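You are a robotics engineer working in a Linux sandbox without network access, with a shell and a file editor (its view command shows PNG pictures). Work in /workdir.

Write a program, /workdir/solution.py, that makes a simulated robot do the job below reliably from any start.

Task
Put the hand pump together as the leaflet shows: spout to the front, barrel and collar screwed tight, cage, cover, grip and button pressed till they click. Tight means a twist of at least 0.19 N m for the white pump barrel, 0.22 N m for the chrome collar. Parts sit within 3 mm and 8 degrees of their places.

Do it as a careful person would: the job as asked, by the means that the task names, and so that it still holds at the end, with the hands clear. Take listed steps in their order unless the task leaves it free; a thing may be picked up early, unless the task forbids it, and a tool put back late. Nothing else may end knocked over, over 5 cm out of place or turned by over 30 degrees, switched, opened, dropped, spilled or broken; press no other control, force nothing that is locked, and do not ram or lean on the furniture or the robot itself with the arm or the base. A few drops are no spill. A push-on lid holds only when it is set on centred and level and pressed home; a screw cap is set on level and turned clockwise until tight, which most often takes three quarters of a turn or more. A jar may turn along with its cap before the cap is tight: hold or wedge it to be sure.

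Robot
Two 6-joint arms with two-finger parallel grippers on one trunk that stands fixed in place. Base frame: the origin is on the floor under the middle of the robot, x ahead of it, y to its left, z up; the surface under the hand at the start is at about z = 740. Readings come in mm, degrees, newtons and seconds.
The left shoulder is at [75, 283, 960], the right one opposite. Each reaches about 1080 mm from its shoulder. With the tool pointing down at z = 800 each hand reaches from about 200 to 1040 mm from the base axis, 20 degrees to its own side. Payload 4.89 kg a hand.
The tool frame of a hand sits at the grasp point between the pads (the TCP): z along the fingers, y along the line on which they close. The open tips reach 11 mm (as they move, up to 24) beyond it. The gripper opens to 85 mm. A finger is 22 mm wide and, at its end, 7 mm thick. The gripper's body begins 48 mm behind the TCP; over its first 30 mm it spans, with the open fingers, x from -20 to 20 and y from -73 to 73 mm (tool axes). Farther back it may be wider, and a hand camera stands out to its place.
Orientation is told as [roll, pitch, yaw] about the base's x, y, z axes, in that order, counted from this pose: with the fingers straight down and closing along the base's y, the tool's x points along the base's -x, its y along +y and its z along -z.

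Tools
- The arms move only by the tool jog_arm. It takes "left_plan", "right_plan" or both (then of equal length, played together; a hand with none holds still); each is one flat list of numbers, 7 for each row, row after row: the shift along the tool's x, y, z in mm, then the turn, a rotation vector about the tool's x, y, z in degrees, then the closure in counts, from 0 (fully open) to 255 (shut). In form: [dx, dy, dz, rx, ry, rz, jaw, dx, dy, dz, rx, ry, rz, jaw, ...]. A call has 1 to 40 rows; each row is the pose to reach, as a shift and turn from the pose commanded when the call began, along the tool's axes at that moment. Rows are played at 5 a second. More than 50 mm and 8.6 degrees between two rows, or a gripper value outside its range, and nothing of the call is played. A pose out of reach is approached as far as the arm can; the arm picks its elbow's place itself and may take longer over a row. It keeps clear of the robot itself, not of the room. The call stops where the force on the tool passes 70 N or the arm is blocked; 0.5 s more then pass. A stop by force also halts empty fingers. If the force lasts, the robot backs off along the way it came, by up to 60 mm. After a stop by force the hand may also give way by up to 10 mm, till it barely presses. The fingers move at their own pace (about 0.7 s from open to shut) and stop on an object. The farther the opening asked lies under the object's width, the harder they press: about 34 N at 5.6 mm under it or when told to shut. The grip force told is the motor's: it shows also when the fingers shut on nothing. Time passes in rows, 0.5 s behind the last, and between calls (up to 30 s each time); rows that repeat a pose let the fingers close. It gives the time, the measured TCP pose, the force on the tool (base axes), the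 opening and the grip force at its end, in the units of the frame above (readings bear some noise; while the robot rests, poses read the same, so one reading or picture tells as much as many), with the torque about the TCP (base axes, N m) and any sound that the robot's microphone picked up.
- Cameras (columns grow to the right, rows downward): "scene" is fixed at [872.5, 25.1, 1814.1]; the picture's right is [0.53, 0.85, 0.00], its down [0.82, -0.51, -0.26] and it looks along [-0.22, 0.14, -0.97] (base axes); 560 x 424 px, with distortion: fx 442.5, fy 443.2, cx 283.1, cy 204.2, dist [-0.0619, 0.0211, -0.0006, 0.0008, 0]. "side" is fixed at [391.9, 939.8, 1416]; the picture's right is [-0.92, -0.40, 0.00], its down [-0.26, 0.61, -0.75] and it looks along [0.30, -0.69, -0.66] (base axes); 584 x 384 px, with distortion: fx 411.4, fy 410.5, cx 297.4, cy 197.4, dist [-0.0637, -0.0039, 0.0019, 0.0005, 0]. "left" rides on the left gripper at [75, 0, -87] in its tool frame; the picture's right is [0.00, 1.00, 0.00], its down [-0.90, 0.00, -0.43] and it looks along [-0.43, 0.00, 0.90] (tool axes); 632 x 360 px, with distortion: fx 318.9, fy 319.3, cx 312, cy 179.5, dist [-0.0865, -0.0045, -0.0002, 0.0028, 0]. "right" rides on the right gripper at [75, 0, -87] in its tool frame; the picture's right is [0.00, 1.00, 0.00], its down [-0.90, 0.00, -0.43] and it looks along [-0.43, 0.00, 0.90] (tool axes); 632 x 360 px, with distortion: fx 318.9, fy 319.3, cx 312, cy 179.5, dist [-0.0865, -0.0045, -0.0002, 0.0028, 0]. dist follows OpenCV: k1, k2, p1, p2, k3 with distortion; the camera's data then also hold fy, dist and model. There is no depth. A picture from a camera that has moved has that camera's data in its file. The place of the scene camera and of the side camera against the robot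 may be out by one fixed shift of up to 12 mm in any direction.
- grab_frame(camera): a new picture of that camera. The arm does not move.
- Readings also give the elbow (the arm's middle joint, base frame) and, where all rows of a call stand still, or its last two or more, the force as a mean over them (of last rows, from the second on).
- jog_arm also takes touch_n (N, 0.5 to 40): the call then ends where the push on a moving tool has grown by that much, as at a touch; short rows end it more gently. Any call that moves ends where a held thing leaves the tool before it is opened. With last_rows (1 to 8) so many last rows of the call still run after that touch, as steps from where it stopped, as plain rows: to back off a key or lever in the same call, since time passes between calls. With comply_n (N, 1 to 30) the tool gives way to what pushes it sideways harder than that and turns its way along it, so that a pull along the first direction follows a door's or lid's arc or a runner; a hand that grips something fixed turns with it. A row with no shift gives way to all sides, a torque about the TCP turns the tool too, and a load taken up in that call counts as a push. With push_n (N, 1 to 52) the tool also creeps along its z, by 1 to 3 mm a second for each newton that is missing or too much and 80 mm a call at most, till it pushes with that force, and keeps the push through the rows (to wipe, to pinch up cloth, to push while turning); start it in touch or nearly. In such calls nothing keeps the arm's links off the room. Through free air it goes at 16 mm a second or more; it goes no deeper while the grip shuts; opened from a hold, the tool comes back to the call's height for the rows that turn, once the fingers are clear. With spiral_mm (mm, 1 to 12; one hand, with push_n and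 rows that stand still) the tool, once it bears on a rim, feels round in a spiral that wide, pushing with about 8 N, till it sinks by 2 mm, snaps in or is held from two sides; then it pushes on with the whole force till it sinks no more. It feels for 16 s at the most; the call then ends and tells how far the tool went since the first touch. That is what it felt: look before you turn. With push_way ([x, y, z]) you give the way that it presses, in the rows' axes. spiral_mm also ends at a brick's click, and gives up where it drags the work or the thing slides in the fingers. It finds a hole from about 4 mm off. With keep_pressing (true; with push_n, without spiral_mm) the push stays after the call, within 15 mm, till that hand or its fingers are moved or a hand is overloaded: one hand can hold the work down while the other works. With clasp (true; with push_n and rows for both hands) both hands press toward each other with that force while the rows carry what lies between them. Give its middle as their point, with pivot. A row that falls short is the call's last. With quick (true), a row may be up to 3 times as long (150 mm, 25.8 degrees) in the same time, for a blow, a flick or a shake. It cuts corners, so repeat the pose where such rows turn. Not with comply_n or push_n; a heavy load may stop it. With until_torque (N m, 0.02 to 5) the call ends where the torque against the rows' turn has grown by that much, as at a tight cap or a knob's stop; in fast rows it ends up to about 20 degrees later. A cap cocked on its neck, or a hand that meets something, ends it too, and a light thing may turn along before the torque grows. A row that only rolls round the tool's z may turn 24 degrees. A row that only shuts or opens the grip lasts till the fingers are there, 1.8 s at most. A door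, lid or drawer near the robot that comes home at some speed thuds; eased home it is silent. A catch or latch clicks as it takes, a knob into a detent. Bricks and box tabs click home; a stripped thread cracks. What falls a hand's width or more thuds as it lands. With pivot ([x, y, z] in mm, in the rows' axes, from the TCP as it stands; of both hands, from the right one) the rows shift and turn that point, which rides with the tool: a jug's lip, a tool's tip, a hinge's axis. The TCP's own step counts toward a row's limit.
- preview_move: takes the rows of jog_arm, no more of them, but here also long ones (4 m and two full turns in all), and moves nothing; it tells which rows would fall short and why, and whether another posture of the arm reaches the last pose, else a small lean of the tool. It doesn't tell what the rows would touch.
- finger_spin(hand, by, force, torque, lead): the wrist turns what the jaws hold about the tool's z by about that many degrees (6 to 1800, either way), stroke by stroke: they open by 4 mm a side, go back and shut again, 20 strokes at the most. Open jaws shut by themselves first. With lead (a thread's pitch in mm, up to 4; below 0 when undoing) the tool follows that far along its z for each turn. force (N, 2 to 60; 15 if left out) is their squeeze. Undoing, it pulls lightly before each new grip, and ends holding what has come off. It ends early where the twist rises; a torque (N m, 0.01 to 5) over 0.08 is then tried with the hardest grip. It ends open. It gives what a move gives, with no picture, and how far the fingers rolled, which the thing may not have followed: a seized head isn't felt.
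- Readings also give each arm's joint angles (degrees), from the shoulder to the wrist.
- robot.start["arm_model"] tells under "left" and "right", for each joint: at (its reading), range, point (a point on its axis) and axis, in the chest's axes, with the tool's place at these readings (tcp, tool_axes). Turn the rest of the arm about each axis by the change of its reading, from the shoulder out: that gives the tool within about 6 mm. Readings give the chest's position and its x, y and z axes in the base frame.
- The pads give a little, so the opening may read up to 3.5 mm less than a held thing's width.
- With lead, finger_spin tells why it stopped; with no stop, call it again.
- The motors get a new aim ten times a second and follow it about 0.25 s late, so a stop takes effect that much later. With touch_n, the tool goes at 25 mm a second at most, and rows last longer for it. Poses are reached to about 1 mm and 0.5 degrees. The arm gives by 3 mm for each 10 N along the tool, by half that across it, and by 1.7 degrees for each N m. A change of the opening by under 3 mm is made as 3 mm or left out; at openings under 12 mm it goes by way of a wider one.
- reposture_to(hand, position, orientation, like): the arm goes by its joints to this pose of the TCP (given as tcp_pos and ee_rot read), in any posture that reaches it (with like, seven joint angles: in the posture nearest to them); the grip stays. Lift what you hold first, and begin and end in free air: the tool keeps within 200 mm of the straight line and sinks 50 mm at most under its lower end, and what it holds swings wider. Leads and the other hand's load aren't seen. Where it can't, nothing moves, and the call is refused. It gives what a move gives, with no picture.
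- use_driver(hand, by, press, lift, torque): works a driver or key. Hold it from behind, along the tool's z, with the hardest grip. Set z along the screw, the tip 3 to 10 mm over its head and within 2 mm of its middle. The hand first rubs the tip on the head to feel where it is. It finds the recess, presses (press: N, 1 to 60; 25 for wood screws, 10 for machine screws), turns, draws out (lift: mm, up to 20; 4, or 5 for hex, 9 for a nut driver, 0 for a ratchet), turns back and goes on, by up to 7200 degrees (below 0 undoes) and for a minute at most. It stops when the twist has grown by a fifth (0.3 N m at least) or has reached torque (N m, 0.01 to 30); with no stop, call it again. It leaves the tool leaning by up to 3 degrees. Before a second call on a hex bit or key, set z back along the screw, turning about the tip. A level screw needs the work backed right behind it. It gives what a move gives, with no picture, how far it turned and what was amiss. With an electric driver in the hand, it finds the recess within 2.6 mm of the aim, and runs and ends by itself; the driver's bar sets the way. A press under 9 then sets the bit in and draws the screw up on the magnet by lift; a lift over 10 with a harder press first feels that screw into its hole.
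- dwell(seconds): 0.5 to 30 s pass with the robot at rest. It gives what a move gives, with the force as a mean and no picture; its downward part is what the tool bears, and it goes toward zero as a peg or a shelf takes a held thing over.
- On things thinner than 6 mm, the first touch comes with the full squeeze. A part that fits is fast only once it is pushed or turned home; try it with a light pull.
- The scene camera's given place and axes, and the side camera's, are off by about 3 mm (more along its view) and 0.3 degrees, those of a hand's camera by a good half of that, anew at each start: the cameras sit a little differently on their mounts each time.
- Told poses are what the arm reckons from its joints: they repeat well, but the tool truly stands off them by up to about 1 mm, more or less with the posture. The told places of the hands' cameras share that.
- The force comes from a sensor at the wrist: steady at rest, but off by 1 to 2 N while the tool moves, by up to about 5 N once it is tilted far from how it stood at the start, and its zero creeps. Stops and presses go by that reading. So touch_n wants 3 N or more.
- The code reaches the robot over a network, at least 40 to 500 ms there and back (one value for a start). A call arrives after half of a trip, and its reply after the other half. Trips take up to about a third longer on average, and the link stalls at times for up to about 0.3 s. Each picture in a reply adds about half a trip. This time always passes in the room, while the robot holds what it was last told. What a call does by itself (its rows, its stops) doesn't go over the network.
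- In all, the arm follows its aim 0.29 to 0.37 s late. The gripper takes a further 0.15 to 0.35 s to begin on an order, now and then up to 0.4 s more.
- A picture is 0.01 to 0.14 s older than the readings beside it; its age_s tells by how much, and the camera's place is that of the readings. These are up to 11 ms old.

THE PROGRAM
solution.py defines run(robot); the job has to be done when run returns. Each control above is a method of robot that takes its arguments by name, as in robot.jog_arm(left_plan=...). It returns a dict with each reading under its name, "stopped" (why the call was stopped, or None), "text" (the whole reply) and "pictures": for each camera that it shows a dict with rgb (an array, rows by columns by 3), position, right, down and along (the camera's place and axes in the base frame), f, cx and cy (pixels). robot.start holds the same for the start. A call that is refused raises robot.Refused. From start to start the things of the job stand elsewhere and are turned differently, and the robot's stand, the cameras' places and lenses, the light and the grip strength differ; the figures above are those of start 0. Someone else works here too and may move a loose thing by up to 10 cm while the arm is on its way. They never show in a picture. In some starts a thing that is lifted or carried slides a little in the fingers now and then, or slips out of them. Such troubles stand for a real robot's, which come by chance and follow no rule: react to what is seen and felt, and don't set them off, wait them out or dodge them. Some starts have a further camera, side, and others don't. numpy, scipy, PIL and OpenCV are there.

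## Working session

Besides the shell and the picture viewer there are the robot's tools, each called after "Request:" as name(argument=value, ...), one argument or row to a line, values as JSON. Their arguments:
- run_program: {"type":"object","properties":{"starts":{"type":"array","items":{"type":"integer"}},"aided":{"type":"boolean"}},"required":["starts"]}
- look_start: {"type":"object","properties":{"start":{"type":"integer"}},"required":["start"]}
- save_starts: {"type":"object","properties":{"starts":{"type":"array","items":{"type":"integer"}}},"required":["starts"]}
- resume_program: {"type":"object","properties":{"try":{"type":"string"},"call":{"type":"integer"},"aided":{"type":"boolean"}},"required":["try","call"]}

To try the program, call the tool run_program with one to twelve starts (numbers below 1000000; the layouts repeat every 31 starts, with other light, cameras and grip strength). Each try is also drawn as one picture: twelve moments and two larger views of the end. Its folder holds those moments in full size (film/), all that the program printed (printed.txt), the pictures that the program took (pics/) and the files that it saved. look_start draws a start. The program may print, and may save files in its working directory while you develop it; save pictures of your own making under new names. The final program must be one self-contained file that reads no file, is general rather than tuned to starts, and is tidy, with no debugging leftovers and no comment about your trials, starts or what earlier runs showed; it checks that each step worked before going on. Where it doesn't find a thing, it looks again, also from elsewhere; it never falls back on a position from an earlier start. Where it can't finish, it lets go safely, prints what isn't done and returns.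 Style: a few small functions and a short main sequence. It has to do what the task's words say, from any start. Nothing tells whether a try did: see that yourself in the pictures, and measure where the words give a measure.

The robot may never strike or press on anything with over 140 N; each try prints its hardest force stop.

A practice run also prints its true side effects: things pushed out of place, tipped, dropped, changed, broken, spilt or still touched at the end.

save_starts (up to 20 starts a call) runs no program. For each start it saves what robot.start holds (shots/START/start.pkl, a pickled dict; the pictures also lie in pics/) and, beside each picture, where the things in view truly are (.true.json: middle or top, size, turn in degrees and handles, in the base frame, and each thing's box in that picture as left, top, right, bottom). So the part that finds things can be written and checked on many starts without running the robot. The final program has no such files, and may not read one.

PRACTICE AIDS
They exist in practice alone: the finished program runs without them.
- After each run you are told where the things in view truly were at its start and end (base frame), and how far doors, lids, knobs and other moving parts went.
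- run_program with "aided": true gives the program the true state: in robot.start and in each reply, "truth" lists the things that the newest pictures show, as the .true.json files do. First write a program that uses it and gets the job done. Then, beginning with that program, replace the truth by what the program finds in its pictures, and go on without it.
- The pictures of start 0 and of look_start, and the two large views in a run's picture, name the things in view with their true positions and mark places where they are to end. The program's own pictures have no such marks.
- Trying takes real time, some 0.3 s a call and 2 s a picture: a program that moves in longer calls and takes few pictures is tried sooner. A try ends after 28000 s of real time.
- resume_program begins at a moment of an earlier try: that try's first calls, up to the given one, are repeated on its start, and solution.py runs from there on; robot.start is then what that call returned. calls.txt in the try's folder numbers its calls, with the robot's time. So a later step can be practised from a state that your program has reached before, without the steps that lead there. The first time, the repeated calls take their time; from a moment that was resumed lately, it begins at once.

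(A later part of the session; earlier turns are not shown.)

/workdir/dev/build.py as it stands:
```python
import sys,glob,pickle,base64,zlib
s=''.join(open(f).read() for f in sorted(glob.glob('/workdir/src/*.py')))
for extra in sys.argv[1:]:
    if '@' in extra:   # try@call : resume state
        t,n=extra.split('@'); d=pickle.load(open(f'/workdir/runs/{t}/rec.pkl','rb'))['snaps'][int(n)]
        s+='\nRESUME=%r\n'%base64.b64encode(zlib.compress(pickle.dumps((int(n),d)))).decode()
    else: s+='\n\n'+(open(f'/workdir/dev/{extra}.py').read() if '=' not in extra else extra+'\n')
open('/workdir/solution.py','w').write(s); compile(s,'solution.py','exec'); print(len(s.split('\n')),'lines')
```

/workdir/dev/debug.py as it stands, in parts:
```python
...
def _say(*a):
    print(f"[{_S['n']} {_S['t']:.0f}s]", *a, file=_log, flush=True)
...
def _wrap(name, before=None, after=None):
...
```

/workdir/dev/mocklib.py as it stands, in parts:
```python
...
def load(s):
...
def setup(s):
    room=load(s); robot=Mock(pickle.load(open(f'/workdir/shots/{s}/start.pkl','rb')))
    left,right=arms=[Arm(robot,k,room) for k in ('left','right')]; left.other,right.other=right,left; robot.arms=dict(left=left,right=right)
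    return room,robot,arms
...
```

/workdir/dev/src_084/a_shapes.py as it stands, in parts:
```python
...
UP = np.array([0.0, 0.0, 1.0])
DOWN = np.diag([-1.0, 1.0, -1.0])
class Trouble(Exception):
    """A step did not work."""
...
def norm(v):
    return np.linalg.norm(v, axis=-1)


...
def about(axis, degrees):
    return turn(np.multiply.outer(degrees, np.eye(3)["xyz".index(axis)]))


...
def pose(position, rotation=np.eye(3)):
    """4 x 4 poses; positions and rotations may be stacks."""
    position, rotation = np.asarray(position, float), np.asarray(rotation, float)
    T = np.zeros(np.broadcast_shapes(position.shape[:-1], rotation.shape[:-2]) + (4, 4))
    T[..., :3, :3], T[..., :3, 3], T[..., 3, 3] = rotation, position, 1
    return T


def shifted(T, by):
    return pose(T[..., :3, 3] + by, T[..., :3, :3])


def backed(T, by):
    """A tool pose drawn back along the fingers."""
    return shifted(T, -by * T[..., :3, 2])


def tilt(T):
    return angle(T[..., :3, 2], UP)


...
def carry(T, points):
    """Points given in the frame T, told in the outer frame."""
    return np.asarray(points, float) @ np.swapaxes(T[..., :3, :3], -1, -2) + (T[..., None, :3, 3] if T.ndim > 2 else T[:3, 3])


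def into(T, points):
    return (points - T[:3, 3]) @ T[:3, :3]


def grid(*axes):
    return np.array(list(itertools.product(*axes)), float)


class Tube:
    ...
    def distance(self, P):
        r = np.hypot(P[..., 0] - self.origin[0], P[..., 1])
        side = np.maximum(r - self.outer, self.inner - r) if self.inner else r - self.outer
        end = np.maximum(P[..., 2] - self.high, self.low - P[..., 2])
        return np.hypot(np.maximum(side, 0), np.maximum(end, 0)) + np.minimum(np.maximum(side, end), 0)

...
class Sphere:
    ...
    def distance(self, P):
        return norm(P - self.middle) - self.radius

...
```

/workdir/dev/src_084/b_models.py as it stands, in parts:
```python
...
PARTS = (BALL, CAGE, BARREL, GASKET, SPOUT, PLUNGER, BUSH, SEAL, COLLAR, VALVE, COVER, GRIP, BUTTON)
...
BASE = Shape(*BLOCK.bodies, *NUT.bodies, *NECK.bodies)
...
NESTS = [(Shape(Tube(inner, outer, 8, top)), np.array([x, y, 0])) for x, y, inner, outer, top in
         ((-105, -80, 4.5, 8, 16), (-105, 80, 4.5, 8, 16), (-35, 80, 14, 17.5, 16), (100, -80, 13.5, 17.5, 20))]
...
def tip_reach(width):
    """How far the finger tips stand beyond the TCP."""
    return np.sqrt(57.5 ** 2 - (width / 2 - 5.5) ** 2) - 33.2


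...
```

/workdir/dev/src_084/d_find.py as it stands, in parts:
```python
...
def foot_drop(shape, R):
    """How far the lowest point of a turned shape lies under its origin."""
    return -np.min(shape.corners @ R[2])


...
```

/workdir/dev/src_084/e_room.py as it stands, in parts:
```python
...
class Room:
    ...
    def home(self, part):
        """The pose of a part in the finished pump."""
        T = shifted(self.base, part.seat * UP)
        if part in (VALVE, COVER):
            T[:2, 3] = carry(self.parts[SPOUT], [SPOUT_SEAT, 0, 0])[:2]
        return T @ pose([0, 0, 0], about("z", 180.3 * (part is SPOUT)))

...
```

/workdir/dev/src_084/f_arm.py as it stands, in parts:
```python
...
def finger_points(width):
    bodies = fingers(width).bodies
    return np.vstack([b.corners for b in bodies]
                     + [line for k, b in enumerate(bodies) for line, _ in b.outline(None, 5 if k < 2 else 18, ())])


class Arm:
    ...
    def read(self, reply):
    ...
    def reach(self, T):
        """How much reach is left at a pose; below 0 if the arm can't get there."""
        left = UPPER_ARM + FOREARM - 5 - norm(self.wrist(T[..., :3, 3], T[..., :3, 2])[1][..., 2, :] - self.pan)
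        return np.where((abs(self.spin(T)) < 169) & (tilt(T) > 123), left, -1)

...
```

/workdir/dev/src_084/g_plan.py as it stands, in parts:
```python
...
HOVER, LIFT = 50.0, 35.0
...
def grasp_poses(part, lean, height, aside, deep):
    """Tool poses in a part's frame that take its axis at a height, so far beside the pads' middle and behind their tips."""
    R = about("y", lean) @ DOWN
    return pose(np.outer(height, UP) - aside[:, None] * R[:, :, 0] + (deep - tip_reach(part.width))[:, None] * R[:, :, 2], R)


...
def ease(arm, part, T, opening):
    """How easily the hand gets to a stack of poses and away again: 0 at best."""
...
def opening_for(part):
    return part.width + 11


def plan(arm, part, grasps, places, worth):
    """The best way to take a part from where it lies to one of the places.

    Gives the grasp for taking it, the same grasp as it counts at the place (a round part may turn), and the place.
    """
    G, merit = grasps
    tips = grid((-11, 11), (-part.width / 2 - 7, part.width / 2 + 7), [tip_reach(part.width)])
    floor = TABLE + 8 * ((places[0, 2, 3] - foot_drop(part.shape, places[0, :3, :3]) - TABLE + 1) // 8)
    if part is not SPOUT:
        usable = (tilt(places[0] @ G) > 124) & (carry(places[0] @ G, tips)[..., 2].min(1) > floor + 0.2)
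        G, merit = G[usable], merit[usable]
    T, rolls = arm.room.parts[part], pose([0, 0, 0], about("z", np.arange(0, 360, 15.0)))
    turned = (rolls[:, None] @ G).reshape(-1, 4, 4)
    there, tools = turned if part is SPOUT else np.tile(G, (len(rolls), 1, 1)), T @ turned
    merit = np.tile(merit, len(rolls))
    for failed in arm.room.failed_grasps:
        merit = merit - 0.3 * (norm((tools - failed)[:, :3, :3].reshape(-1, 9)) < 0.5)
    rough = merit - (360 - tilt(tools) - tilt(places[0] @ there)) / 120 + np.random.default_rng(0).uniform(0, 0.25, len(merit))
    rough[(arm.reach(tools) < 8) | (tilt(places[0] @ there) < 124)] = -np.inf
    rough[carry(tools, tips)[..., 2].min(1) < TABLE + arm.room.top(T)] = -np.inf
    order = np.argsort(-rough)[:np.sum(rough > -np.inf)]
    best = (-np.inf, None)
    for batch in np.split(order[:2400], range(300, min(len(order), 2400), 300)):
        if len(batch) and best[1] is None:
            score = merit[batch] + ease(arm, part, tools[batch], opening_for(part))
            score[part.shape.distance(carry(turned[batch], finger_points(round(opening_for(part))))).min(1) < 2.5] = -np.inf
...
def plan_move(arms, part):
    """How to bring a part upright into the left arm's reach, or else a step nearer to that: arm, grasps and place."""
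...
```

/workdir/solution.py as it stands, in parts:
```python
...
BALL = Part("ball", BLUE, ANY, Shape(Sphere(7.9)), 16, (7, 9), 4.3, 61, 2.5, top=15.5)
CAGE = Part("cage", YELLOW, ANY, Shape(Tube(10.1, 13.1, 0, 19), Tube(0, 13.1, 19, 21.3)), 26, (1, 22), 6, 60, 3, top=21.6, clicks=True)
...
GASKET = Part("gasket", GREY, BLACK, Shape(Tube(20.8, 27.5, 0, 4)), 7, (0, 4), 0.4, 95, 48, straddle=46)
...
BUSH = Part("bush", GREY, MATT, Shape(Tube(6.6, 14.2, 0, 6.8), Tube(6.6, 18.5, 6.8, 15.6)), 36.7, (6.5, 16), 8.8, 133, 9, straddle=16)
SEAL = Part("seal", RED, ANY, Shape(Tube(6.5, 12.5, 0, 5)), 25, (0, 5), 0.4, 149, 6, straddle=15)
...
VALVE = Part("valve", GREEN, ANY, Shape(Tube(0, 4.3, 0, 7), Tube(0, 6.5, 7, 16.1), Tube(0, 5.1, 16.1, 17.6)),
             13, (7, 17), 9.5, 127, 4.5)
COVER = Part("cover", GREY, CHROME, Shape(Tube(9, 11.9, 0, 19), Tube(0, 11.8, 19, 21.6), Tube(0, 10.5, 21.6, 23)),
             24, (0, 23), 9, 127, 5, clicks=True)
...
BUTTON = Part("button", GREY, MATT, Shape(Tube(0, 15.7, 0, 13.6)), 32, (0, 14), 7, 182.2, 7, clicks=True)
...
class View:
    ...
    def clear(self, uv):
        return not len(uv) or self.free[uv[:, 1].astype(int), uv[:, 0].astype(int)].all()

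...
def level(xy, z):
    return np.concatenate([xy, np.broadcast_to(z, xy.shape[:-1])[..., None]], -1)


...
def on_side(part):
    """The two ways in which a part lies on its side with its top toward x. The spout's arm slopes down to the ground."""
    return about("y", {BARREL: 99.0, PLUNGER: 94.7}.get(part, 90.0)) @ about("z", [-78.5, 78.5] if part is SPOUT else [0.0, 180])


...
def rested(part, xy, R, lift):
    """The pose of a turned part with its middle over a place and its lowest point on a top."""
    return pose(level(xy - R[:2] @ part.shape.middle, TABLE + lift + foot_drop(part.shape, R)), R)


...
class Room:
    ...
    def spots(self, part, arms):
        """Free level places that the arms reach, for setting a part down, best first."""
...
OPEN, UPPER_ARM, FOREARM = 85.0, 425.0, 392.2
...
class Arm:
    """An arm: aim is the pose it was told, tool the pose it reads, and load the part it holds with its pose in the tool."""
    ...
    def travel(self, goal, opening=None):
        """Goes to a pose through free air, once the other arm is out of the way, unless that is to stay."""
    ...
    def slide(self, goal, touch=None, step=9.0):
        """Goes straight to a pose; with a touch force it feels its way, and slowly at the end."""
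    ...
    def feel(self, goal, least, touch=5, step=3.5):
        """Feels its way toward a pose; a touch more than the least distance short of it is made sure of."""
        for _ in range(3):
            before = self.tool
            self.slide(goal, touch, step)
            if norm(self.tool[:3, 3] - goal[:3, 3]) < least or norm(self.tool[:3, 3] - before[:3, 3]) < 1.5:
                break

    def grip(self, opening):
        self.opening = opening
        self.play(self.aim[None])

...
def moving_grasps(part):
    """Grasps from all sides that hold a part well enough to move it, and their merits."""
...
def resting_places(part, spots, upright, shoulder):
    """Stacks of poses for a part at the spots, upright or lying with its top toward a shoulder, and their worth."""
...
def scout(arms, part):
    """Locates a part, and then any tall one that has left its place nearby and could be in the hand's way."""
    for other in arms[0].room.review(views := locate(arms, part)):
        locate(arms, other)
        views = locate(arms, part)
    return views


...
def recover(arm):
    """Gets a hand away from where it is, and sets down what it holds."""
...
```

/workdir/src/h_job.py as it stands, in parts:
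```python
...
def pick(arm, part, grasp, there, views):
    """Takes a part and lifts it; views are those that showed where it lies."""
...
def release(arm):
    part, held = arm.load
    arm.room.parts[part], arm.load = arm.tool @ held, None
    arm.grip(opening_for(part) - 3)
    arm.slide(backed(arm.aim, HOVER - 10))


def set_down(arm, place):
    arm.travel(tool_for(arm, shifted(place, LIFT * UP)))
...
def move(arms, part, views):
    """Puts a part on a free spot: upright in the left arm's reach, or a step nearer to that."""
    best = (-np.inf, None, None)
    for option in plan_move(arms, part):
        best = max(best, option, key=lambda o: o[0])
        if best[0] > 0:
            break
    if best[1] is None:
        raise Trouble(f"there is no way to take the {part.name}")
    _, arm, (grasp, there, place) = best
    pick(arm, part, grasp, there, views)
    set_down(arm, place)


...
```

```bash
cd /workdir; cat > dev/hem_try.py <<'EOF'
exec(open('/workdir/dev/mocklib.py').read())
cases=[c for f in sorted(glob.glob('/workdir/dev/hem[0-9].pkl')) for c in pickle.load(open(f,'rb')) if not c[3]]
def scene(s,k):
    room,robot,arms=setup(s)
    for p in PARTS[:k]: room.parts[p]=room.home(p); room.fitted.append(p)
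    return room,robot,arms
if __name__=='__main__':
  for i,(s,k,U,_) in enumerate(cases):
    part=PARTS[k]; room,robot,arms=scene(s,k); room.parts[part]=U; mid=carry(U,part.shape.middle)
    names=['wall','leaflet']+['other']*(len(room.fixtures)-3-len(NESTS))+['board']+['nest']*len(NESTS)
    things=list(zip(names,room.fixtures))+[('base',(BASE,room.base))]+[(p.name,(p.shape,T)) for p,T in room.parts.items() if p is not part]
    near=sorted((float(sh.distance(into(T,mid+np.outer((0,10,40,100),UP))).min()),n) for n,(sh,T) in things)[:3]
    ground=U[2,3]-foot_drop(part.shape,U[:3,:3]); res=[]
    o=grid(np.arange(0,360,15.),np.arange(-55,56,11.),(-6,0,6)); R=about('z',o[:,0])@about('y',o[:,1])@DOWN
    w=min(2*part.shape.radius,74); 
    G=pose(mid-tip_reach(w)*R[:,:,2]+o[:,2:]*(about('z',o[:,0])[:,:,0]),R)
    G=shifted(G,np.outer(ground+0.8-carry(G,finger_points(round(w)))[...,2].min(1),UP))
    for arm in arms:
        e=ease(arm,part,G,w+9); res.append(f'{arm.side[0]}:{np.isfinite(e).sum():3d} (reach {(arm.reach(G)>6).sum():3d})')
    print(i,s,part.name,mid,'tilt %.0f'%tilt(U),' '.join(f'{n}:{d:.0f}' for d,n in near),'|',*res,'pan dist %.0f %.0f'%tuple(norm(mid[:2]-a.pan[:2]) for a in arms))
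EOF
OMP_NUM_THREADS=1 python3 dev/hem_try.py; grep -n "radius" src/a_shapes.py
```

```text
0 14 seal [1054.1  242.5  742.5] tilt 0 wall:45 leaflet:70 board:74 | l:  0 (reach 109) r:  0 (reach   0) pan dist 1010 1195
1 13 valve [1006.5   99.1  746.5] tilt 90 wall:38 board:86 nest:106 | l:  3 (reach 127) r:  1 (reach   4) pan dist 999 1080
2 5 valve [902.5 -60.5 746.5] tilt 90 board:10 nest:48 wall:92 | l:  5 (reach 181) r:  8 (reach 352) pan dist 970 916
3 8 bush [812.  249.8 747.8] tilt 0 base:26 leaflet:29 spout:43 | l:  0 (reach 648) r:  0 (reach 105) pan dist 771 1007
4 11 seal [981.7 133.3 742.5] tilt 0 leaflet:27 wall:65 board:121 | l:  0 (reach 186) r:  0 (reach   7) pan dist 965 1075
5 1 ball [1025.7 -123.5  747.9] tilt 0 board:12 wall:22 nest:45 | l:  0 (reach   0) r:  0 (reach  99) pan dist 1108 1010
6 21 seal [884.5 250.9 742.5] tilt 0 leaflet:17 base:100 wall:111 | l: 12 (reach 552) r:  1 (reach  22) pan dist 842 1063
7 14 spout [819.3 669.2 761.2] tilt 90 leaflet:73 grip:220 wall:280 | l:485 (reach 622) r:  0 (reach   0) pan dist 799 1328
8 6 valve [985.  103.5 746.5] tilt 90 board:49 nest:87 base:96 | l:  6 (reach 161) r:  3 (reach  21) pan dist 978 1063
9 22 spout [752.5 449.2 761.2] tilt 90 leaflet:92 other:129 grip:138 | l:545 (reach 726) r:  0 (reach   0) pan dist 693 1111
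10 14 seal [1028.5  194.7  742.5] tilt 0 board:33 nest:63 wall:70 | l:  3 (reach 130) r:  0 (reach   0) pan dist 994 1147
11 8 valve [981.2 122.6 748.8] tilt 180 wall:16 board:88 nest:108 | l:  5 (reach 181) r:  1 (reach  14) pan dist 968 1069
12 20 spout [724.8 688.6 761.2] tilt 90 leaflet:61 other:81 grip:169 | l:442 (reach 704) r:  0 (reach   0) pan dist 717 1293
13 0 ball [767.9  71.9 755.9] tilt 0 board:8 collar:10 nest:40 | l:  0 (reach 631) r:  0 (reach 506) pan dist 789 862
14 17 spout [707.2 628.7 761.2] tilt 90 other:45 leaflet:85 grip:224 | l:272 (reach 729) r:  0 (reach   0) pan dist 680 1232
15 23 spout [673.6 657.1 761.2] tilt 90 other:109 leaflet:123 grip:158 | l:538 (reach 737) r:  0 (reach   0) pan dist 658 1240
16 6 valve [1033.9  102.9  748.8] tilt 0 board:50 wall:66 nest:88 | l:  0 (reach  80) r:  0 (reach   0) pan dist 1024 1105
17 7 seal [682.9  76.2 742.5] tilt 0 spout:8 base:19 gasket:33 | l:  4 (reach 702) r:  4 (reach 624) pan dist 711 796
18 21 spout [736.8 589.5 761.2] tilt 90 leaflet:57 other:135 grip:182 | l:470 (reach 703) r:  0 (reach   0) pan dist 698 1215
19 14 seal [1025.3  198.   742.5] tilt 0 board:29 nest:67 wall:74 | l:  3 (reach 134) r:  0 (reach   0) pan dist 990 1146
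20 24 spout [647.9 517.4 761.2] tilt 90 grip:73 other:157 leaflet:185 | l:586 (reach 720) r:  0 (reach   0) pan dist 596 1106
21 26 gasket [1008.4   12.4  742. ] tilt 0 wall:37 board:66 nest:86 | l:  5 (reach  68) r: 15 (reach  50) pan dist 1032 1042
96:    def circle(self, radius, z, count):
99:        return self.origin + z * UP + radius * out, out[:, [1, 0, 2]] * [-1, 1, 1]
131:    def __init__(self, radius):
132:        self.radius, self.middle = radius, UP * radius
133:        self.corners = self.middle + radius * unit(grid((-1, 0, 1), (-1, 0, 1), (-1, 0, 1)))
139:        return norm(P - self.middle) - self.radius
147:        sight, sine = unit(eye - self.middle), self.radius / norm(eye - self.middle)
149:        a = np.arange(0, 2 * np.pi, step / self.radius)
151:        return [(self.middle + self.radius * (sine * sight + np.sqrt(1 - sine ** 2) * out), np.cross(sight, out))]
194:        self.radius = norm(self.corners - self.middle).max()
```

```bash
cd /workdir; grep -n "^def level" -A4 src/a_shapes.py src/c_vision.py | cut -c1-150; grep -n "^def pose" -A7 src/a_shapes.py; python3 - <<'EOF'
p='src/g_plan.py'; s=open(p).read()
s+='''

def plan_rescue(arm, part, opening):
    """The best way to lift a hemmed-in part out as it lies, by whatever the fingers get of it: merit, tool pose and place."""
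    room, T = arm.room, arm.room.parts[part]
    foot = level(carry(T, part.shape.middle)[:2], carry(T, part.shape.corners)[:, 2].min())
    yaw, lean = grid(np.arange(0, 360, 7.5), np.arange(-55, 56, 5.5)).T
    aside = -11 * np.clip(lean / 40, -1, 1)
    height = 0.8 + (11 - abs(aside)) * abs(np.sin(np.radians(lean)))
    tools = pose(foot, about("z", yaw)) @ grasp_poses(part, lean, height, aside, 0 * lean)
    score = ease(arm, part, tools, opening) - 0.3 * repeats(room, tools)
    score[part.shape.distance(into(T, carry(tools, finger_points(opening)))).min(1) < 2] = -np.inf
    shifts = room.spots(part, [arm]) - foot
    options = [(score[k] + worth, tools[k], shifted(T, shift)) for k in np.argsort(-score)[:24]
               for shift, worth in zip(shifts, ease(arm, part, shifted(tools[k], shifts), opening))]
    return max(options, key=lambda option: option[0], default=(-np.inf, None, None))
'''
a='''    merit = np.tile(merit, len(rolls))
    for failed in arm.room.failed_grasps:
        merit = merit - 0.3 * (norm((tools - failed)[:, :3, :3].reshape(-1, 9)) < 0.5)
'''
assert a in s
s=s.replace(a,'''    merit = np.tile(merit, len(rolls)) - 0.3 * repeats(arm.room, tools)
''')
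s=s.replace('''def plan(arm, part, grasps, places, worth):''','''def repeats(room, tools):
    """How often a grasp has just failed with the tool turned about as in each of a stack of poses."""
    return sum(norm((tools - failed)[:, :3, :3].reshape(-1, 9)) < 0.5 for failed in room.failed_grasps)


def plan(arm, part, grasps, places, worth):''')
open(p,'w').write(s)
p='src/h_job.py'; s=open(p).read()
a='''    if best[1] is None:
        raise Trouble(f"there is no way to take the {part.name}")
    _, arm, (grasp, there, place) = best
    pick(arm, part, grasp, there, views)
    set_down(arm, place)
'''
assert a in s
s=s.replace(a,'''    _, arm, way = best
    if way is None:
        return rescue(arms, part)
    grasp, there, place = way
    pick(arm, part, grasp, there, views)
    set_down(arm, place)


def rescue(arms, part):
    """Lifts a part that leaves no room for a proper grasp out to a free spot."""
    room, opening = arms[0].room, min(round(2 * part.shape.radius) + 9, OPEN)
    arm, score, goal, place = max(((arm, *plan_rescue(arm, part, opening)) for arm in arms), key=lambda option: option[1])
    if score == -np.inf:
        raise Trouble(f"there is no way to take the {part.name}")
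    room.failed_grasps.append(goal)
    arm.travel(backed(goal, HOVER), opening)
    arm.slide(backed(goal, 25))
    arm.feel(goal, 1.5, 4, 9)
    arm.take(max(part.width - 8, 0))
    if not arm.holds:
        raise Trouble(f"the fingers did not get the {part.name}")
    arm.load = part, np.linalg.inv(arm.tool) @ room.parts[part]
    arm.slide(shifted(arm.aim, LIFT * UP))
    set_down(arm, place)
''')
a='''    arm.grip(opening_for(part) - 3)
    arm.slide(backed(arm.aim, HOVER - 10))


def set_down'''
assert a in s
s=s.replace(a,'''    arm.grip(max(opening_for(part) - 3, arm.width + 6))
    arm.slide(backed(arm.aim, HOVER - 10))


def set_down''')
open(p,'w').write(s)
EOF
cat > dev/hem_try2.py <<'EOF'
__name__='x'; exec(open('/workdir/dev/hem_try.py').read())
extra=[(0,9,rested(VALVE,np.array([948.,205]),about('z',float(y))@on_side(VALVE)[0],0),0) for y in range(0,360,30)]
for i,(s,k,U,_) in enumerate(cases+extra):
    part=PARTS[k]; room,robot,arms=scene(s,k); room.parts[part]=U; mid=carry(U,part.shape.middle); t0=time.time()
    normal=i>=len(cases) and next(plan_move(arms,part),None) is not None
    g=Arm.take
    def take(arm,o): robot.hold[arm.side]=part.width; g(arm,o); take.at=(arm.side,180-tilt(arm.tool))
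    Arm.take=take
    try: rescue(arms,part); res='-> %s %s then %s'%(take.at[0][0]+'%.0f'%take.at[1],carry(room.parts[part],part.shape.middle),next(plan_move(arms,part),None) is not None)
    except Trouble as e: res=str(e)
    Arm.take=g
    print(i,s,part.name,mid,'tilt %.0f'%tilt(U),'NORMAL'*normal,res,'%.0fs'%(time.time()-t0),flush=True)
EOF
OMP_NUM_THREADS=1 python3 dev/hem_try2.py
```

```text
49:def pose(position, rotation=np.eye(3)):
50-    """4 x 4 poses; positions and rotations may be stacks."""
51-    position, rotation = np.asarray(position, float), np.asarray(rotation, float)
52-    T = np.zeros(np.broadcast_shapes(position.shape[:-1], rotation.shape[:-2]) + (4, 4))
53-    T[..., :3, :3], T[..., :3, 3], T[..., 3, 3] = rotation, position, 1
54-    return T
55-
56-
0 14 seal [1054.1  242.5  742.5] tilt 0  there is no way to take the seal 1s
1 13 valve [1006.5   99.1  746.5] tilt 90  -> l22 [628.  156.  746.5] then True 5s
2 5 valve [902.5 -60.5 746.5] tilt 90  -> r22 [748.  -92.  754.5] then True 6s
3 8 bush [812.  249.8 747.8] tilt 0  there is no way to take the bush 2s
4 11 seal [981.7 133.3 742.5] tilt 0  there is no way to take the seal 1s
5 1 ball [1025.7 -123.5  747.9] tilt 0  there is no way to take the ball 1s
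6 21 seal [884.5 250.9 742.5] tilt 0  -> l22 [740.  476.  742.5] then True 3s
7 14 spout [819.3 669.2 761.2] tilt 90  -> l0 [752.  660.  761.2] then True 3s
8 6 valve [985.  103.5 746.5] tilt 90  -> l22 [714.  276.  746.5] then True 2s
9 22 spout [752.5 449.2 761.2] tilt 90  -> l0 [742.  468.  761.2] then False 5s
10 14 seal [1028.5  194.7  742.5] tilt 0  -> l22 [746.   64.  750.5] then True 2s
11 8 valve [981.2 122.6 748.8] tilt 180  -> l22 [770.   56.  756.8] then True 4s
12 20 spout [724.8 688.6 761.2] tilt 90  -> l0 [646.  680.  761.2] then False 5s
13 0 ball [767.9  71.9 755.9] tilt 0  there is no way to take the ball 3s
14 17 spout [707.2 628.7 761.2] tilt 90  -> l0 [708.  512.  761.2] then True 3s
15 23 spout [673.6 657.1 761.2] tilt 90  -> l0 [698.  636.  761.2] then False 5s
16 6 valve [1033.9  102.9  748.8] tilt 0  there is no way to take the valve 1s
17 7 seal [682.9  76.2 742.5] tilt 0  there is no way to take the seal 2s
18 21 spout [736.8 589.5 761.2] tilt 90  -> l0 [710.  540.  761.2] then False 5s
19 14 seal [1025.3  198.   742.5] tilt 0  -> l22 [684.  210.  742.5] then True 2s
20 24 spout [647.9 517.4 761.2] tilt 90  -> l0 [752.  550.  761.2] then True 3s
21 26 gasket [1008.4   12.4  742. ] tilt 0  -> l38 [694.  66. 750.] then True 4s
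22 0 valve [948.  205.  746.5] tilt 90  -> l16 [748.  380.  746.5] then True 7s
23 0 valve [948.  205.  746.5] tilt 90 NORMAL -> l16 [748.  380.  746.5] then True 7s
24 0 valve [948.  205.  746.5] tilt 90 NORMAL -> l16 [748.  380.  746.5] then True 7s
25 0 valve [948.  205.  746.5] tilt 90 NORMAL -> l16 [748.  380.  746.5] then True 4s
26 0 valve [948.  205.  746.5] tilt 90 NORMAL -> l16 [748.  380.  746.5] then True 5s
27 0 valve [948.  205.  746.5] tilt 90 NORMAL -> l16 [748.  380.  746.5] then True 4s
28 0 valve [948.  205.  746.5] tilt 90  -> l16 [748.  380.  746.5] then True 4s
29 0 valve [948.  205.  746.5] tilt 90 NORMAL -> l16 [748.  380.  746.5] then True 5s
30 0 valve [948.  205.  746.5] tilt 90 NORMAL -> l16 [748.  380.  746.5] then True 7s
31 0 valve [948.  205.  746.5] tilt 90 NORMAL -> l16 [746.  404.  746.5] then True 6s
32 0 valve [948.  205.  746.5] tilt 90 NORMAL -> l16 [748.  380.  746.5] then True 7s
33 0 valve [948.  205.  746.5] tilt 90 NORMAL -> l16 [748.  380.  746.5] then True 7s
```

```bash
cd /workdir; cat > dev/t_rescue.py <<'EOF'
# forces rescue() at awkward angles on many parts; layout 0 runs the normal job
_rng=np.random.default_rng(5)
def _tr(arms,part):
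    arms[0].robot.grab_frame(camera='scene'); t=_S['truth'].get(part.name,{}); return t.get('centre'),t.get('tilt')
_wrap('rescue', lambda arms,part: _say('RESCUE',part.name,*_tr(arms,part)), lambda r,arms,part: _say('RESCUED',part.name,*_tr(arms,part),'planned',carry(arms[0].room.parts[part],part.shape.middle)))
_make_room=make_room
def make_room(arms):
    global ease
    room=arms[0].room
    if norm(room.base[:2,3]-[744,230])<10 and norm(room.parts[VALVE][:2,3]-[925,129])<10: return _make_room(arms)
    rng=np.random.default_rng(int(room.parts[BALL][0,3]))
    for part,lay in ((VALVE,1),(VALVE,0),(SEAL,0),(BALL,0),(COVER,1),(CAGE,1),(BUSH,0),(GASKET,0),(BUTTON,0),(VALVE,0),(SEAL,0)):
        _e=ease
        try:
            views=scout(arms,part)
            if lay and tilt(room.parts[part])<1:
                best=max(((*plan(arm,part,moving_grasps(part),*pl),arm) for arm in arms for pl in list(resting_places(part,room.spots(part,[arm]),False,arm.pan))[:2]),key=lambda o:o[0])
                if best[1]:
                    pick(best[2],part,*best[1][:2],views); set_down(best[2],best[1][2]); scout(arms,part)
            lean=rng.choice([16,22,33,44]); yaw=rng.uniform(0,180)
            def ease(arm,p,T,o):
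                s=_e(arm,p,T,o)
                if len(T)>100: s=s-abs(180-tilt(T)-lean)/10-abs((np.degrees(np.arctan2(T[:,1,1],T[:,0,1]))-yaw+90)%180-90)/30
                return s
            _say('FORCE lean',lean,'closing',round(yaw),'axis',round(np.degrees(np.arctan2(*room.parts[part][1::-1,2]))%180),'tilt',round(tilt(room.parts[part])))
            rescue(arms,part)
        except (Trouble,Lost) as e:
            ease=_e; _say('FAILED',e,*_tr(arms,part))
            for arm in arms:
                with contextlib.suppress(Trouble): recover(arm)
        ease=_e; room.failed_grasps.clear()
    raise SystemExit
EOF
python3 dev/build.py debug t_rescue
```

```text
1987 lines
```

Request:
run_program(
  starts=[2077,1,3,20,27],
  aided=true,
)

```text
start 2077: the program ran to its end; ended at 1356 s after 532 calls; force stops 0; side effects: none; picture: runs/086_start2077/film.png
truly, at the start (base frame, mm): blue valve ball middle [738.0, 129.0, 748.0], turned 131.0 degrees; black gasket middle [678.0, 129.0, 748.0], turned -75.0 degrees; chrome spout middle [685.0, 623.0, 758.0], turned 79.0 degrees; green outlet valve middle [925.0, 129.0, 749.0], turned 128.0 degrees; orange plunger middle [578.0, 36.0, 789.0], turned -95.0 degrees; grey guide bush middle [766.0, -77.0, 756.0], turned -173.0 degrees; red rod seal middle [881.0, 105.0, 750.0], turned 71.0 degrees; yellow ball cage middle [626.0, 3.0, 759.0], turned 95.0 degrees; white pump barrel middle [647.0, 361.0, 767.0], turned -32.0 degrees; chrome valve cover middle [691.0, -155.0, 752.0], turned -5.0 degrees; chrome collar middle [774.0, 70.0, 765.0], turned -90.0 degrees; black ribbed grip middle [712.0, 475.0, 750.0], turned 137.0 degrees; grey grip button middle [779.0, -10.0, 763.0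], turned -90.0 degrees; hand pump leaflet middle [893.0, 464.0, 873.0], turned -89.0 degrees; small draining board middle [744.0, -5.0, 750.0], turned -90.0 degrees
truly, at the end (base frame, mm): blue valve ball middle [744.0, 230.0, 809.0], turned -133.0 degrees; black gasket middle [744.0, 231.0, 837.0], turned -15.0 degrees; chrome spout middle [710.0, 230.0, 857.0], turned -90.0 degrees; orange plunger middle [745.0, 230.0, 871.0], turned -78.0 degrees; grey guide bush middle [744.0, 230.0, 881.0], turned -152.0 degrees; red rod seal middle [744.0, 230.0, 892.0], turned 47.0 degrees; yellow ball cage middle [744.0, 230.0, 811.0], turned 107.0 degrees; white pump barrel middle [744.0, 230.0, 835.0], turned 167.0 degrees; chrome valve cover middle [688.0, 229.0, 879.0], turned 63.0 degrees; chrome collar middle [744.0, 230.0, 884.0], turned -85.0 degrees; black ribbed grip middle [745.0, 230.0, 918.0], turned 122.0 degrees; grey grip button middle [745.0, 230.0, 929.0], turned -72.0 degrees; white hose elbow middle [689.0, 749.0, 769.0], turned -90.0 degrees; red outlet valve middle [629.0, 795.0, 758.0], turned -90.0 degrees; green pressure sensor middle [754.0, 760.0, 762.0], turned -90.0 degrees; hand pump leaflet middle [893.0, 464.0, 873.0], turned -89.0 degrees
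The barrel is tight at 0.89 N m.
The collar is tight at 0.49 N m.
The pump is put together.

start 1: the program ran to its end; ended at 801 s after 355 calls; force stops 0; side effects: none; picture: runs/086_start1/film.png
truly, at the start (base frame, mm): blue valve ball middle [1018.0, -51.0, 748.0], turned 27.0 degrees; black gasket middle [941.0, 131.0, 742.0], turned 91.0 degrees; chrome spout middle [748.0, 523.0, 758.0], turned -47.0 degrees; green outlet valve middle [627.0, 122.0, 749.0], turned 43.0 degrees; orange plunger middle [973.0, -161.0, 797.0], turned 11.0 degrees; grey guide bush middle [706.0, 40.0, 756.0], turned -61.0 degrees; red rod seal middle [833.0, -195.0, 747.0], turned 96.0 degrees; yellow ball cage middle [754.0, -63.0, 759.0], turned -87.0 degrees; white pump barrel middle [686.0, 200.0, 785.0], turned -91.0 degrees; chrome valve cover middle [808.0, -113.0, 759.0], turned 91.0 degrees; chrome collar middle [884.0, 19.0, 765.0], turned -87.0 degrees; black ribbed grip middle [705.0, 325.0, 750.0], turned -136.0 degrees; grey grip button middle [894.0, -61.0, 763.0], turned -87.0 degrees
truly, at the end (base frame, mm): blue valve ball middle [640.0, 102.0, 748.0], turned 27.0 degrees; black gasket middle [942.0, 130.0, 742.0], turned 91.0 degrees; chrome spout middle [748.0, 523.0, 758.0], turned -47.0 degrees; green outlet valve middle [630.0, -38.0, 746.0], turned -120.0 degrees; orange plunger middle [973.0, -161.0, 797.0], turned 11.0 degrees; grey guide bush middle [656.0, 16.0, 748.0], turned -61.0 degrees; red rod seal middle [626.0, -80.0, 742.0], turned 97.0 degrees; yellow ball cage middle [668.0, -177.0, 753.0], turned 114.0 degrees; white pump barrel middle [686.0, 200.0, 785.0], turned -91.0 degrees; chrome valve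 cover middle [851.0, -148.0, 759.0], turned 90.0 degrees; chrome collar middle [884.0, 19.0, 765.0], turned -87.0 degrees; black ribbed grip middle [705.0, 325.0, 750.0], turned -136.0 degrees; grey grip button middle [764.0, -33.0, 755.0], turned -87.0 degrees; small draining board middle [858.0, -58.0, 750.0], turned -87.0 degrees; red outlet valve middle [679.0, 745.0, 758.0], turned -90.0 degrees; white hose elbow middle [739.0, 699.0, 769.0], turned -90.0 degrees

start 3: the program ran to its end; ended at 880 s after 394 calls; force stops 0; side effects: none; picture: runs/086_start3/film.png
truly, at the start (base frame, mm): blue valve ball middle [688.0, 325.0, 748.0], turned -30.0 degrees; black gasket middle [740.0, 249.0, 742.0], turned 96.0 degrees; chrome spout middle [732.0, 482.0, 758.0], turned -104.0 degrees; green outlet valve middle [935.0, -27.0, 757.0], turned -166.0 degrees; orange plunger middle [915.0, -118.0, 797.0], turned 53.0 degrees; grey guide bush middle [677.0, 26.0, 748.0], turned -36.0 degrees; red rod seal middle [717.0, -104.0, 750.0], turned -172.0 degrees; yellow ball cage middle [769.0, -15.0, 759.0], turned -67.0 degrees; white pump barrel middle [824.0, 370.0, 785.0], turned -92.0 degrees; chrome valve cover middle [826.0, -202.0, 751.0], turned 162.0 degrees; chrome collar middle [895.0, 44.0, 765.0], turned -94.0 degrees; black ribbed grip middle [733.0, 387.0, 750.0], turned -83.0 degrees; grey grip button middle [894.0, -36.0, 763.0], turned -94.0 degrees; small draining board middle [860.0, -29.0, 750.0], turned -94.0 degrees
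truly, at the end (base frame, mm): blue valve ball middle [708.0, 588.0, 748.0], turned -30.0 degrees; black gasket middle [746.0, 248.0, 742.0], turned 97.0 degrees; chrome spout middle [732.0, 482.0, 758.0], turned -104.0 degrees; green outlet valve middle [674.0, -158.0, 746.0], turned 108.0 degrees; orange plunger middle [915.0, -118.0, 797.0], turned 53.0 degrees; grey guide bush middle [679.0, 54.0, 748.0], turned -36.0 degrees; red rod seal middle [675.0, -26.0, 742.0], turned -171.0 degrees; yellow ball cage middle [686.0, 296.0, 753.0], turned 80.0 degrees; white pump barrel middle [824.0, 370.0, 785.0], turned -92.0 degrees; chrome valve cover middle [674.0, -82.0, 752.0], turned -60.0 degrees; chrome collar middle [895.0, 44.0, 765.0], turned -94.0 degrees; black ribbed grip middle [733.0, 387.0, 750.0], turned -83.0 degrees; grey grip button middle [760.0, -26.0, 755.0], turned -95.0 degrees; small draining board middle [860.0, -29.0, 750.0], turned -94.0 degrees; red outlet valve middle [729.0, 745.0, 758.0], turned -90.0 degrees; white hose elbow middle [789.0, 700.0, 769.0], turned -90.0 degrees

start 20: the program ran to its end; ended at 650 s after 308 calls; force stops 0; side effects: none; picture: runs/086_start20/film.png
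truly, at the start (base frame, mm): blue valve ball middle [565.0, 11.0, 748.0], turned -116.0 degrees; black gasket middle [840.0, 252.0, 742.0], turned 166.0 degrees; chrome spout middle [667.0, 640.0, 758.0], turned -102.0 degrees; green outlet valve middle [578.0, 73.0, 749.0], turned -64.0 degrees; orange plunger middle [657.0, -105.0, 789.0], turned 170.0 degrees; grey guide bush middle [901.0, 49.0, 753.0], turned -19.0 degrees; red rod seal middle [665.0, 214.0, 742.0], turned 25.0 degrees; yellow ball cage middle [639.0, 45.0, 759.0], turned -90.0 degrees; white pump barrel middle [677.0, 429.0, 785.0], turned -81.0 degrees; chrome valve cover middle [730.0, -101.0, 752.0], turned 1.0 degrees; chrome collar middle [774.0, 120.0, 765.0], turned -90.0 degrees; black ribbed grip middle [633.0, 520.0, 750.0], turned 76.0 degrees; grey grip button middle [779.0, 40.0, 763.0], turned -90.0 degrees; hand pump leaflet middle [887.0, 521.0, 873.0], turned -88.0 degrees; small draining board middle [744.0, 45.0, 750.0], turned -90.0 degrees
truly, at the end (base frame, mm): blue valve ball middle [566.0, -39.0, 748.0], turned -116.0 degrees; black gasket middle [840.0, 251.0, 742.0], turned 167.0 degrees; chrome spout middle [667.0, 640.0, 758.0], turned -102.0 degrees; green outlet valve middle [683.0, -40.0, 754.0], turned 45.0 degrees; orange plunger middle [657.0, -105.0, 789.0], turned 170.0 degrees; grey guide bush middle [733.0, 544.0, 748.0], turned -15.0 degrees; red rod seal middle [627.0, 354.0, 742.0], turned 25.0 degrees; yellow ball cage middle [641.0, 43.0, 759.0], turned -90.0 degrees; white pump barrel middle [677.0, 429.0, 785.0], turned -81.0 degrees; chrome valve cover middle [629.0, 4.0, 760.0], turned -17.0 degrees; chrome collar middle [776.0, 119.0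, 765.0], turned -90.0 degrees; black ribbed grip middle [633.0, 520.0, 750.0], turned 76.0 degrees; grey grip button middle [667.0, 88.0, 755.0], turned -90.0 degrees; hand pump leaflet middle [887.0, 521.0, 873.0], turned -88.0 degrees; small draining board middle [747.0, 43.0, 750.0], turned -89.0 degrees; white hose elbow middle [689.0, 799.0, 769.0], turned -90.0 degrees

start 27: the program ran to its end; ended at 1264 s after 564 calls; force stops 0; side effects: hp valve on the floor; picture: runs/086_start27/film.png
truly, at the start (base frame, mm): blue valve ball middle [878.0, 111.0, 748.0], turned -2.0 degrees; black gasket middle [686.0, -191.0, 750.0], turned 80.0 degrees; chrome spout middle [718.0, 485.0, 758.0], turned 44.0 degrees; green outlet valve middle [716.0, 122.0, 749.0], turned -57.0 degrees; orange plunger middle [713.0, 206.0, 789.0], turned 85.0 degrees; grey guide bush middle [726.0, -245.0, 753.0], turned -22.0 degrees; red rod seal middle [641.0, 177.0, 742.0], turned -93.0 degrees; yellow ball cage middle [730.0, -111.0, 759.0], turned -91.0 degrees; white pump barrel middle [767.0, 331.0, 767.0], turned 112.0 degrees; chrome valve cover middle [798.0, -192.0, 759.0], turned -91.0 degrees; chrome collar middle [866.0, -38.0, 765.0], turned -91.0 degrees; black ribbed grip middle [652.0, 315.0, 750.0], turned -150.0 degrees; grey grip button middle [870.0, -118.0, 763.0], turned -91.0 degrees; hand pump leaflet middle [938.0, 370.0, 873.0], turned -90.0 degrees
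truly, at the end (base frame, mm): blue valve ball middle [672.0, 389.0, 748.0], turned -2.0 degrees; black gasket middle [678.0, -203.0, 750.0], turned 81.0 degrees; chrome spout middle [718.0, 485.0, 758.0], turned 44.0 degrees; green outlet valve middle [537.0, 124.0, 9.0], turned -8.0 degrees; orange plunger middle [713.0, 206.0, 789.0], turned 85.0 degrees; grey guide bush middle [724.0, -110.0, 756.0], turned -20.0 degrees; red rod seal middle [636.0, 8.0, 742.0], turned -95.0 degrees; yellow ball cage middle [633.0, 61.0, 753.0], turned 34.0 degrees; white pump barrel middle [767.0, 331.0, 767.0], turned 112.0 degrees; chrome valve cover middle [638.0, -98.0, 752.0], turned 24.0 degrees; chrome collar middle [854.0, -46.0, 765.0], turned -89.0 degrees; black ribbed grip middle [652.0, 315.0, 750.0], turned -150.0 degrees; grey grip button middle [647.0, -44.0, 747.0], turned -89.0 degrees; small draining board middle [825.0, -121.0, 750.0], turned -89.0 degrees
```

```bash
cd /workdir; for d in runs/086_*; do echo "== $d"; grep -E "FORCE|RESCUE|FAILED|TROUBLE|Traceback" $d/log.txt | sed 's/\[[0-9]* [0-9]*s\] //; s/\.0\b//g; s/, /,/g' | awk '/^FORCE/{printf "\n"} {printf "%s; ", $0}' | sed 's/FORCE //; s/RESCUED [a-z]*/=>/; s/RESCUE //; s/ planned \[[^]]*\]//' | cut -c1-230; echo; done; grep -n "located valve\|pick.*valve" runs/086_start2077/log.txt | cut -c1-140
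```

```text
== runs/086_start1

lean 44 closing 148 axis 148 tilt 90; valve [644,109,746] 90; => [642,96,746] 90; 
lean 44 closing 175 axis 148 tilt 90; valve [642,96,746] 90; => [642,-38,746] 90; 
lean 16 closing 12 axis 92 tilt 20; seal [833,-195,747] 21; => [637,-86,742] 0; 
lean 33 closing 75 axis 173 tilt 0; ball [1018,-51,748] 0; => [640,102,748] 0; !! TROUBLE the cover is no longer where it was ['pick']; FAILED the cover is no longer where it was [851,-148,759] 0; 
lean 33 closing 85 axis 25 tilt 90; cage [658,-154,753] 90; => [668,-177,753] 90; 
lean 33 closing 57 axis 4 tilt 0; bush [706,40,756] 0; => [656,16,748] 0; 
lean 44 closing 54 axis 149 tilt 0; gasket [941,131,742] 0; !! TROUBLE the fingers did not get the gasket ['rescue']; FAILED the fingers did not get the gasket [942,130,742] 0; 
lean 16 closing 161 axis 67 tilt 0; button [894,-61,763] 0; => [764,-33,755] 0; 
lean 16 closing 59 axis 147 tilt 90; valve [642,-38,746] 90; => [630,-38,746] 90; 
lean 44 closing 145 axis 15 tilt 0; seal [637,-86,742] 0; => [626,-80,742] 0; 

== runs/086_start20

lean 16 closing 94 axis 120 tilt 90; valve [697,-18,754] 90; => [746,-29,754] 90; 
lean 33 closing 62 axis 121 tilt 90; valve [746,-29,754] 90; => [706,-42,754] 90; 
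lean 22 closing 50 axis 15 tilt 0; seal [665,214,742] 0; => [627,356,742] 0; 
lean 22 closing 26 axis 11 tilt 0; ball [565,11,748] 0; => [566,-39,748] 0; 
lean 16 closing 136 axis 88 tilt 90; cover [730,-101,752] 90; => [627,13,760] 90; !! TROUBLE the fingers met something on their way to the cage ['pick']; FAILED the fingers met something on their way to the cage [641,43,759] 0; 
lean 44 closing 46 axis 179 tilt 29; bush [904,48,753] 27; => [733,544,748] 0; 
lean 44 closing 77 axis 48 tilt 0; gasket [840,252,742] 0; !! TROUBLE the fingers did not get the gasket ['rescue']; FAILED the fingers did not get the gasket [840,251,742] 0; 
lean 22 closing 168 axis 158 tilt 0; button [781,39,763] 0; => [667,88,755] 0; 
lean 22 closing 41 axis 131 tilt 90; valve [709,-44,755] 90; => [683,-40,754] 90; 
lean 16 closing 172 axis 179 tilt 0; seal [627,356,742] 0; !! TROUBLE the fingers did not get the seal ['rescue']; FAILED the fingers did not get the seal [627,354,742] 2; 

== runs/086_start2077

== runs/086_start27

lean 44 closing 110 axis 121 tilt 90; valve [650,54,746] 90; !! TROUBLE the fingers did not get the valve ['rescue']; FAILED the fingers did not get the valve [537,124,9] 180; !! TROUBLE the valve is nowhere to be seen ['locate'];
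lean 22 closing 6 axis 167 tilt 0; seal [641,177,742] 0; => [638,8,742] 0; 
lean 22 closing 158 axis 52 tilt 0; ball [878,111,748] 52; => [672,389,748] 52; 
lean 22 closing 22 axis 116 tilt 90; cover [636,-52,752] 90; => [638,-98,752] 90; 
lean 22 closing 170 axis 123 tilt 90; cage [669,54,753] 90; => [633,61,753] 90; 
lean 22 closing 48 axis 88 tilt 22; bush [726,-245,753] 22; => [734,-98,756] 0; 
lean 16 closing 49 axis 18 tilt 0; gasket [687,-190,750] 0; !! TROUBLE the fingers did not get the gasket ['rescue']; FAILED the fingers did not get the gasket [676,-207,750] 0; 
lean 33 closing 159 axis 84 tilt 0; button [860,-126,763] 0; => [647,-44,747] 0; !! TROUBLE the valve is nowhere to be seen ['locate']; FAILED the valve is nowhere to be seen [537,124,9] 180; 
lean 33 closing 35 axis 25 tilt 0; seal [638,8,742] 0; => [636,8,742] 0; 

== runs/086_start3

lean 44 closing 94 axis 43 tilt 90; valve [683,-180,746] 90; => [760,-182,746] 90; 
lean 33 closing 90 axis 26 tilt 90; valve [760,-182,746] 90; => [784,-185,746] 90; 
lean 16 closing 52 axis 40 tilt 0; seal [717,-104,750] 0; => [677,-28,742] 0; 
lean 16 closing 4 axis 2 tilt 0; ball [688,325,748] 0; => [708,588,748] 0; 
lean 22 closing 121 axis 22 tilt 90; cover [682,-179,752] 90; => [674,-82,752] 90; 
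lean 16 closing 63 axis 170 tilt 90; cage [695,314,753] 90; => [686,296,753] 90; 
lean 33 closing 33 axis 29 tilt 0; bush [677,26,748] 0; => [679,54,748] 0; 
lean 44 closing 151 axis 14 tilt 0; gasket [740,249,742] 0; !! TROUBLE the fingers did not get the gasket ['rescue']; FAILED the fingers did not get the gasket [746,248,742] 0; 
lean 16 closing 69 axis 8 tilt 0; button [894,-36,763] 0; => [760,-26,755] 0; 
lean 44 closing 172 axis 19 tilt 90; valve [784,-185,746] 90; => [674,-158,746] 90; 
lean 44 closing 177 axis 40 tilt 0; seal [677,-28,742] 0; => [675,-26,742] 0; 

434:[410 1074s] located valve at [924.7 129.3 748.8] tilt 0.0 err [-0.3  0.3 -0.2] true tilt 0
435:[410 1074s] pick left valve lean 0 tool tilt 0 [-3.4  0.9 33.8]
```

```bash
cd /workdir; python3 - <<'EOF'
import pickle
d=pickle.load(open('runs/086_start27/rec.pkl','rb')); last=None
for v in d['views']:
    c=v['truth'].get('small draining board',{}).get('centre'), v['truth'].get('collar',{}).get('centre')
    if c!=last: print(v['n'],c); last=c
EOF
grep -n "RESCUE\|FORCE" runs/086_start27/log.txt | cut -c1-60 | tr '\n' ';' | cut -c1-1500
```

```text
3 ([835.0, -112.0, 750.0], [866.0, -38.0, 765.0])
367 ([835.0, -112.0, 750.0], [866.0, -37.0, 765.0])
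391 ([825.0, -121.0, 750.0], [854.0, -46.0, 765.0])
81:[93 201s] FORCE lean 44 closing 110 axis 121 tilt 90;82:[94 201s] RESCUE valve [650.0, 54.0, 746.0] 90;178:[233 506s] FORCE lean 22 closing 6 axis 167 tilt 0;179:[234 506s] RESCUE seal [641.0, 177.0, 742.0] 0;193:[247 533s] RESCUED seal [638.0, 8.0, 742.0] 0 planned [6;200:[253 546s] FORCE lean 22 closing 158 axis 52 tilt 0;201:[254 546s] RESCUE ball [878.0, 111.0, 748.0] 52;216:[268 580s] RESCUED ball [672.0, 389.0, 748.0] 52 planned;243:[293 646s] FORCE lean 22 closing 22 axis 116 tilt 90;244:[294 646s] RESCUE cover [636.0, -52.0, 752.0] 90;258:[307 674s] RESCUED cover [638.0, -98.0, 752.0] 90 planne;286:[333 743s] FORCE lean 22 closing 170 axis 123 tilt 90;287:[334 743s] RESCUE cage [669.0, 54.0, 753.0] 90;302:[348 775s] RESCUED cage [633.0, 61.0, 753.0] 90 planned ;312:[356 800s] FORCE lean 22 closing 48 axis 88 tilt 22;313:[357 800s] RESCUE bush [726.0, -245.0, 753.0] 22;329:[372 839s] RESCUED bush [734.0, -98.0, 756.0] 0 planned ;338:[380 864s] FORCE lean 16 closing 49 axis 18 tilt 0;339:[381 864s] RESCUE gasket [687.0, -190.0, 750.0] 0;359:[396 903s] FORCE lean 33 closing 159 axis 84 tilt 0;360:[397 903s] RESCUE button [860.0, -126.0, 763.0] 0;375:[411 942s] RESCUED button [647.0, -44.0, 747.0] 0 planne;464:[550 1236s] FORCE lean 33 closing 35 axis 25 tilt 0;465:[551 1236s] RESCUE seal [638.0, 8.0, 742.0] 0;479:[564 1263s] RESCUED seal [636.0, 8.0, 742.0] 0 planned [;
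```

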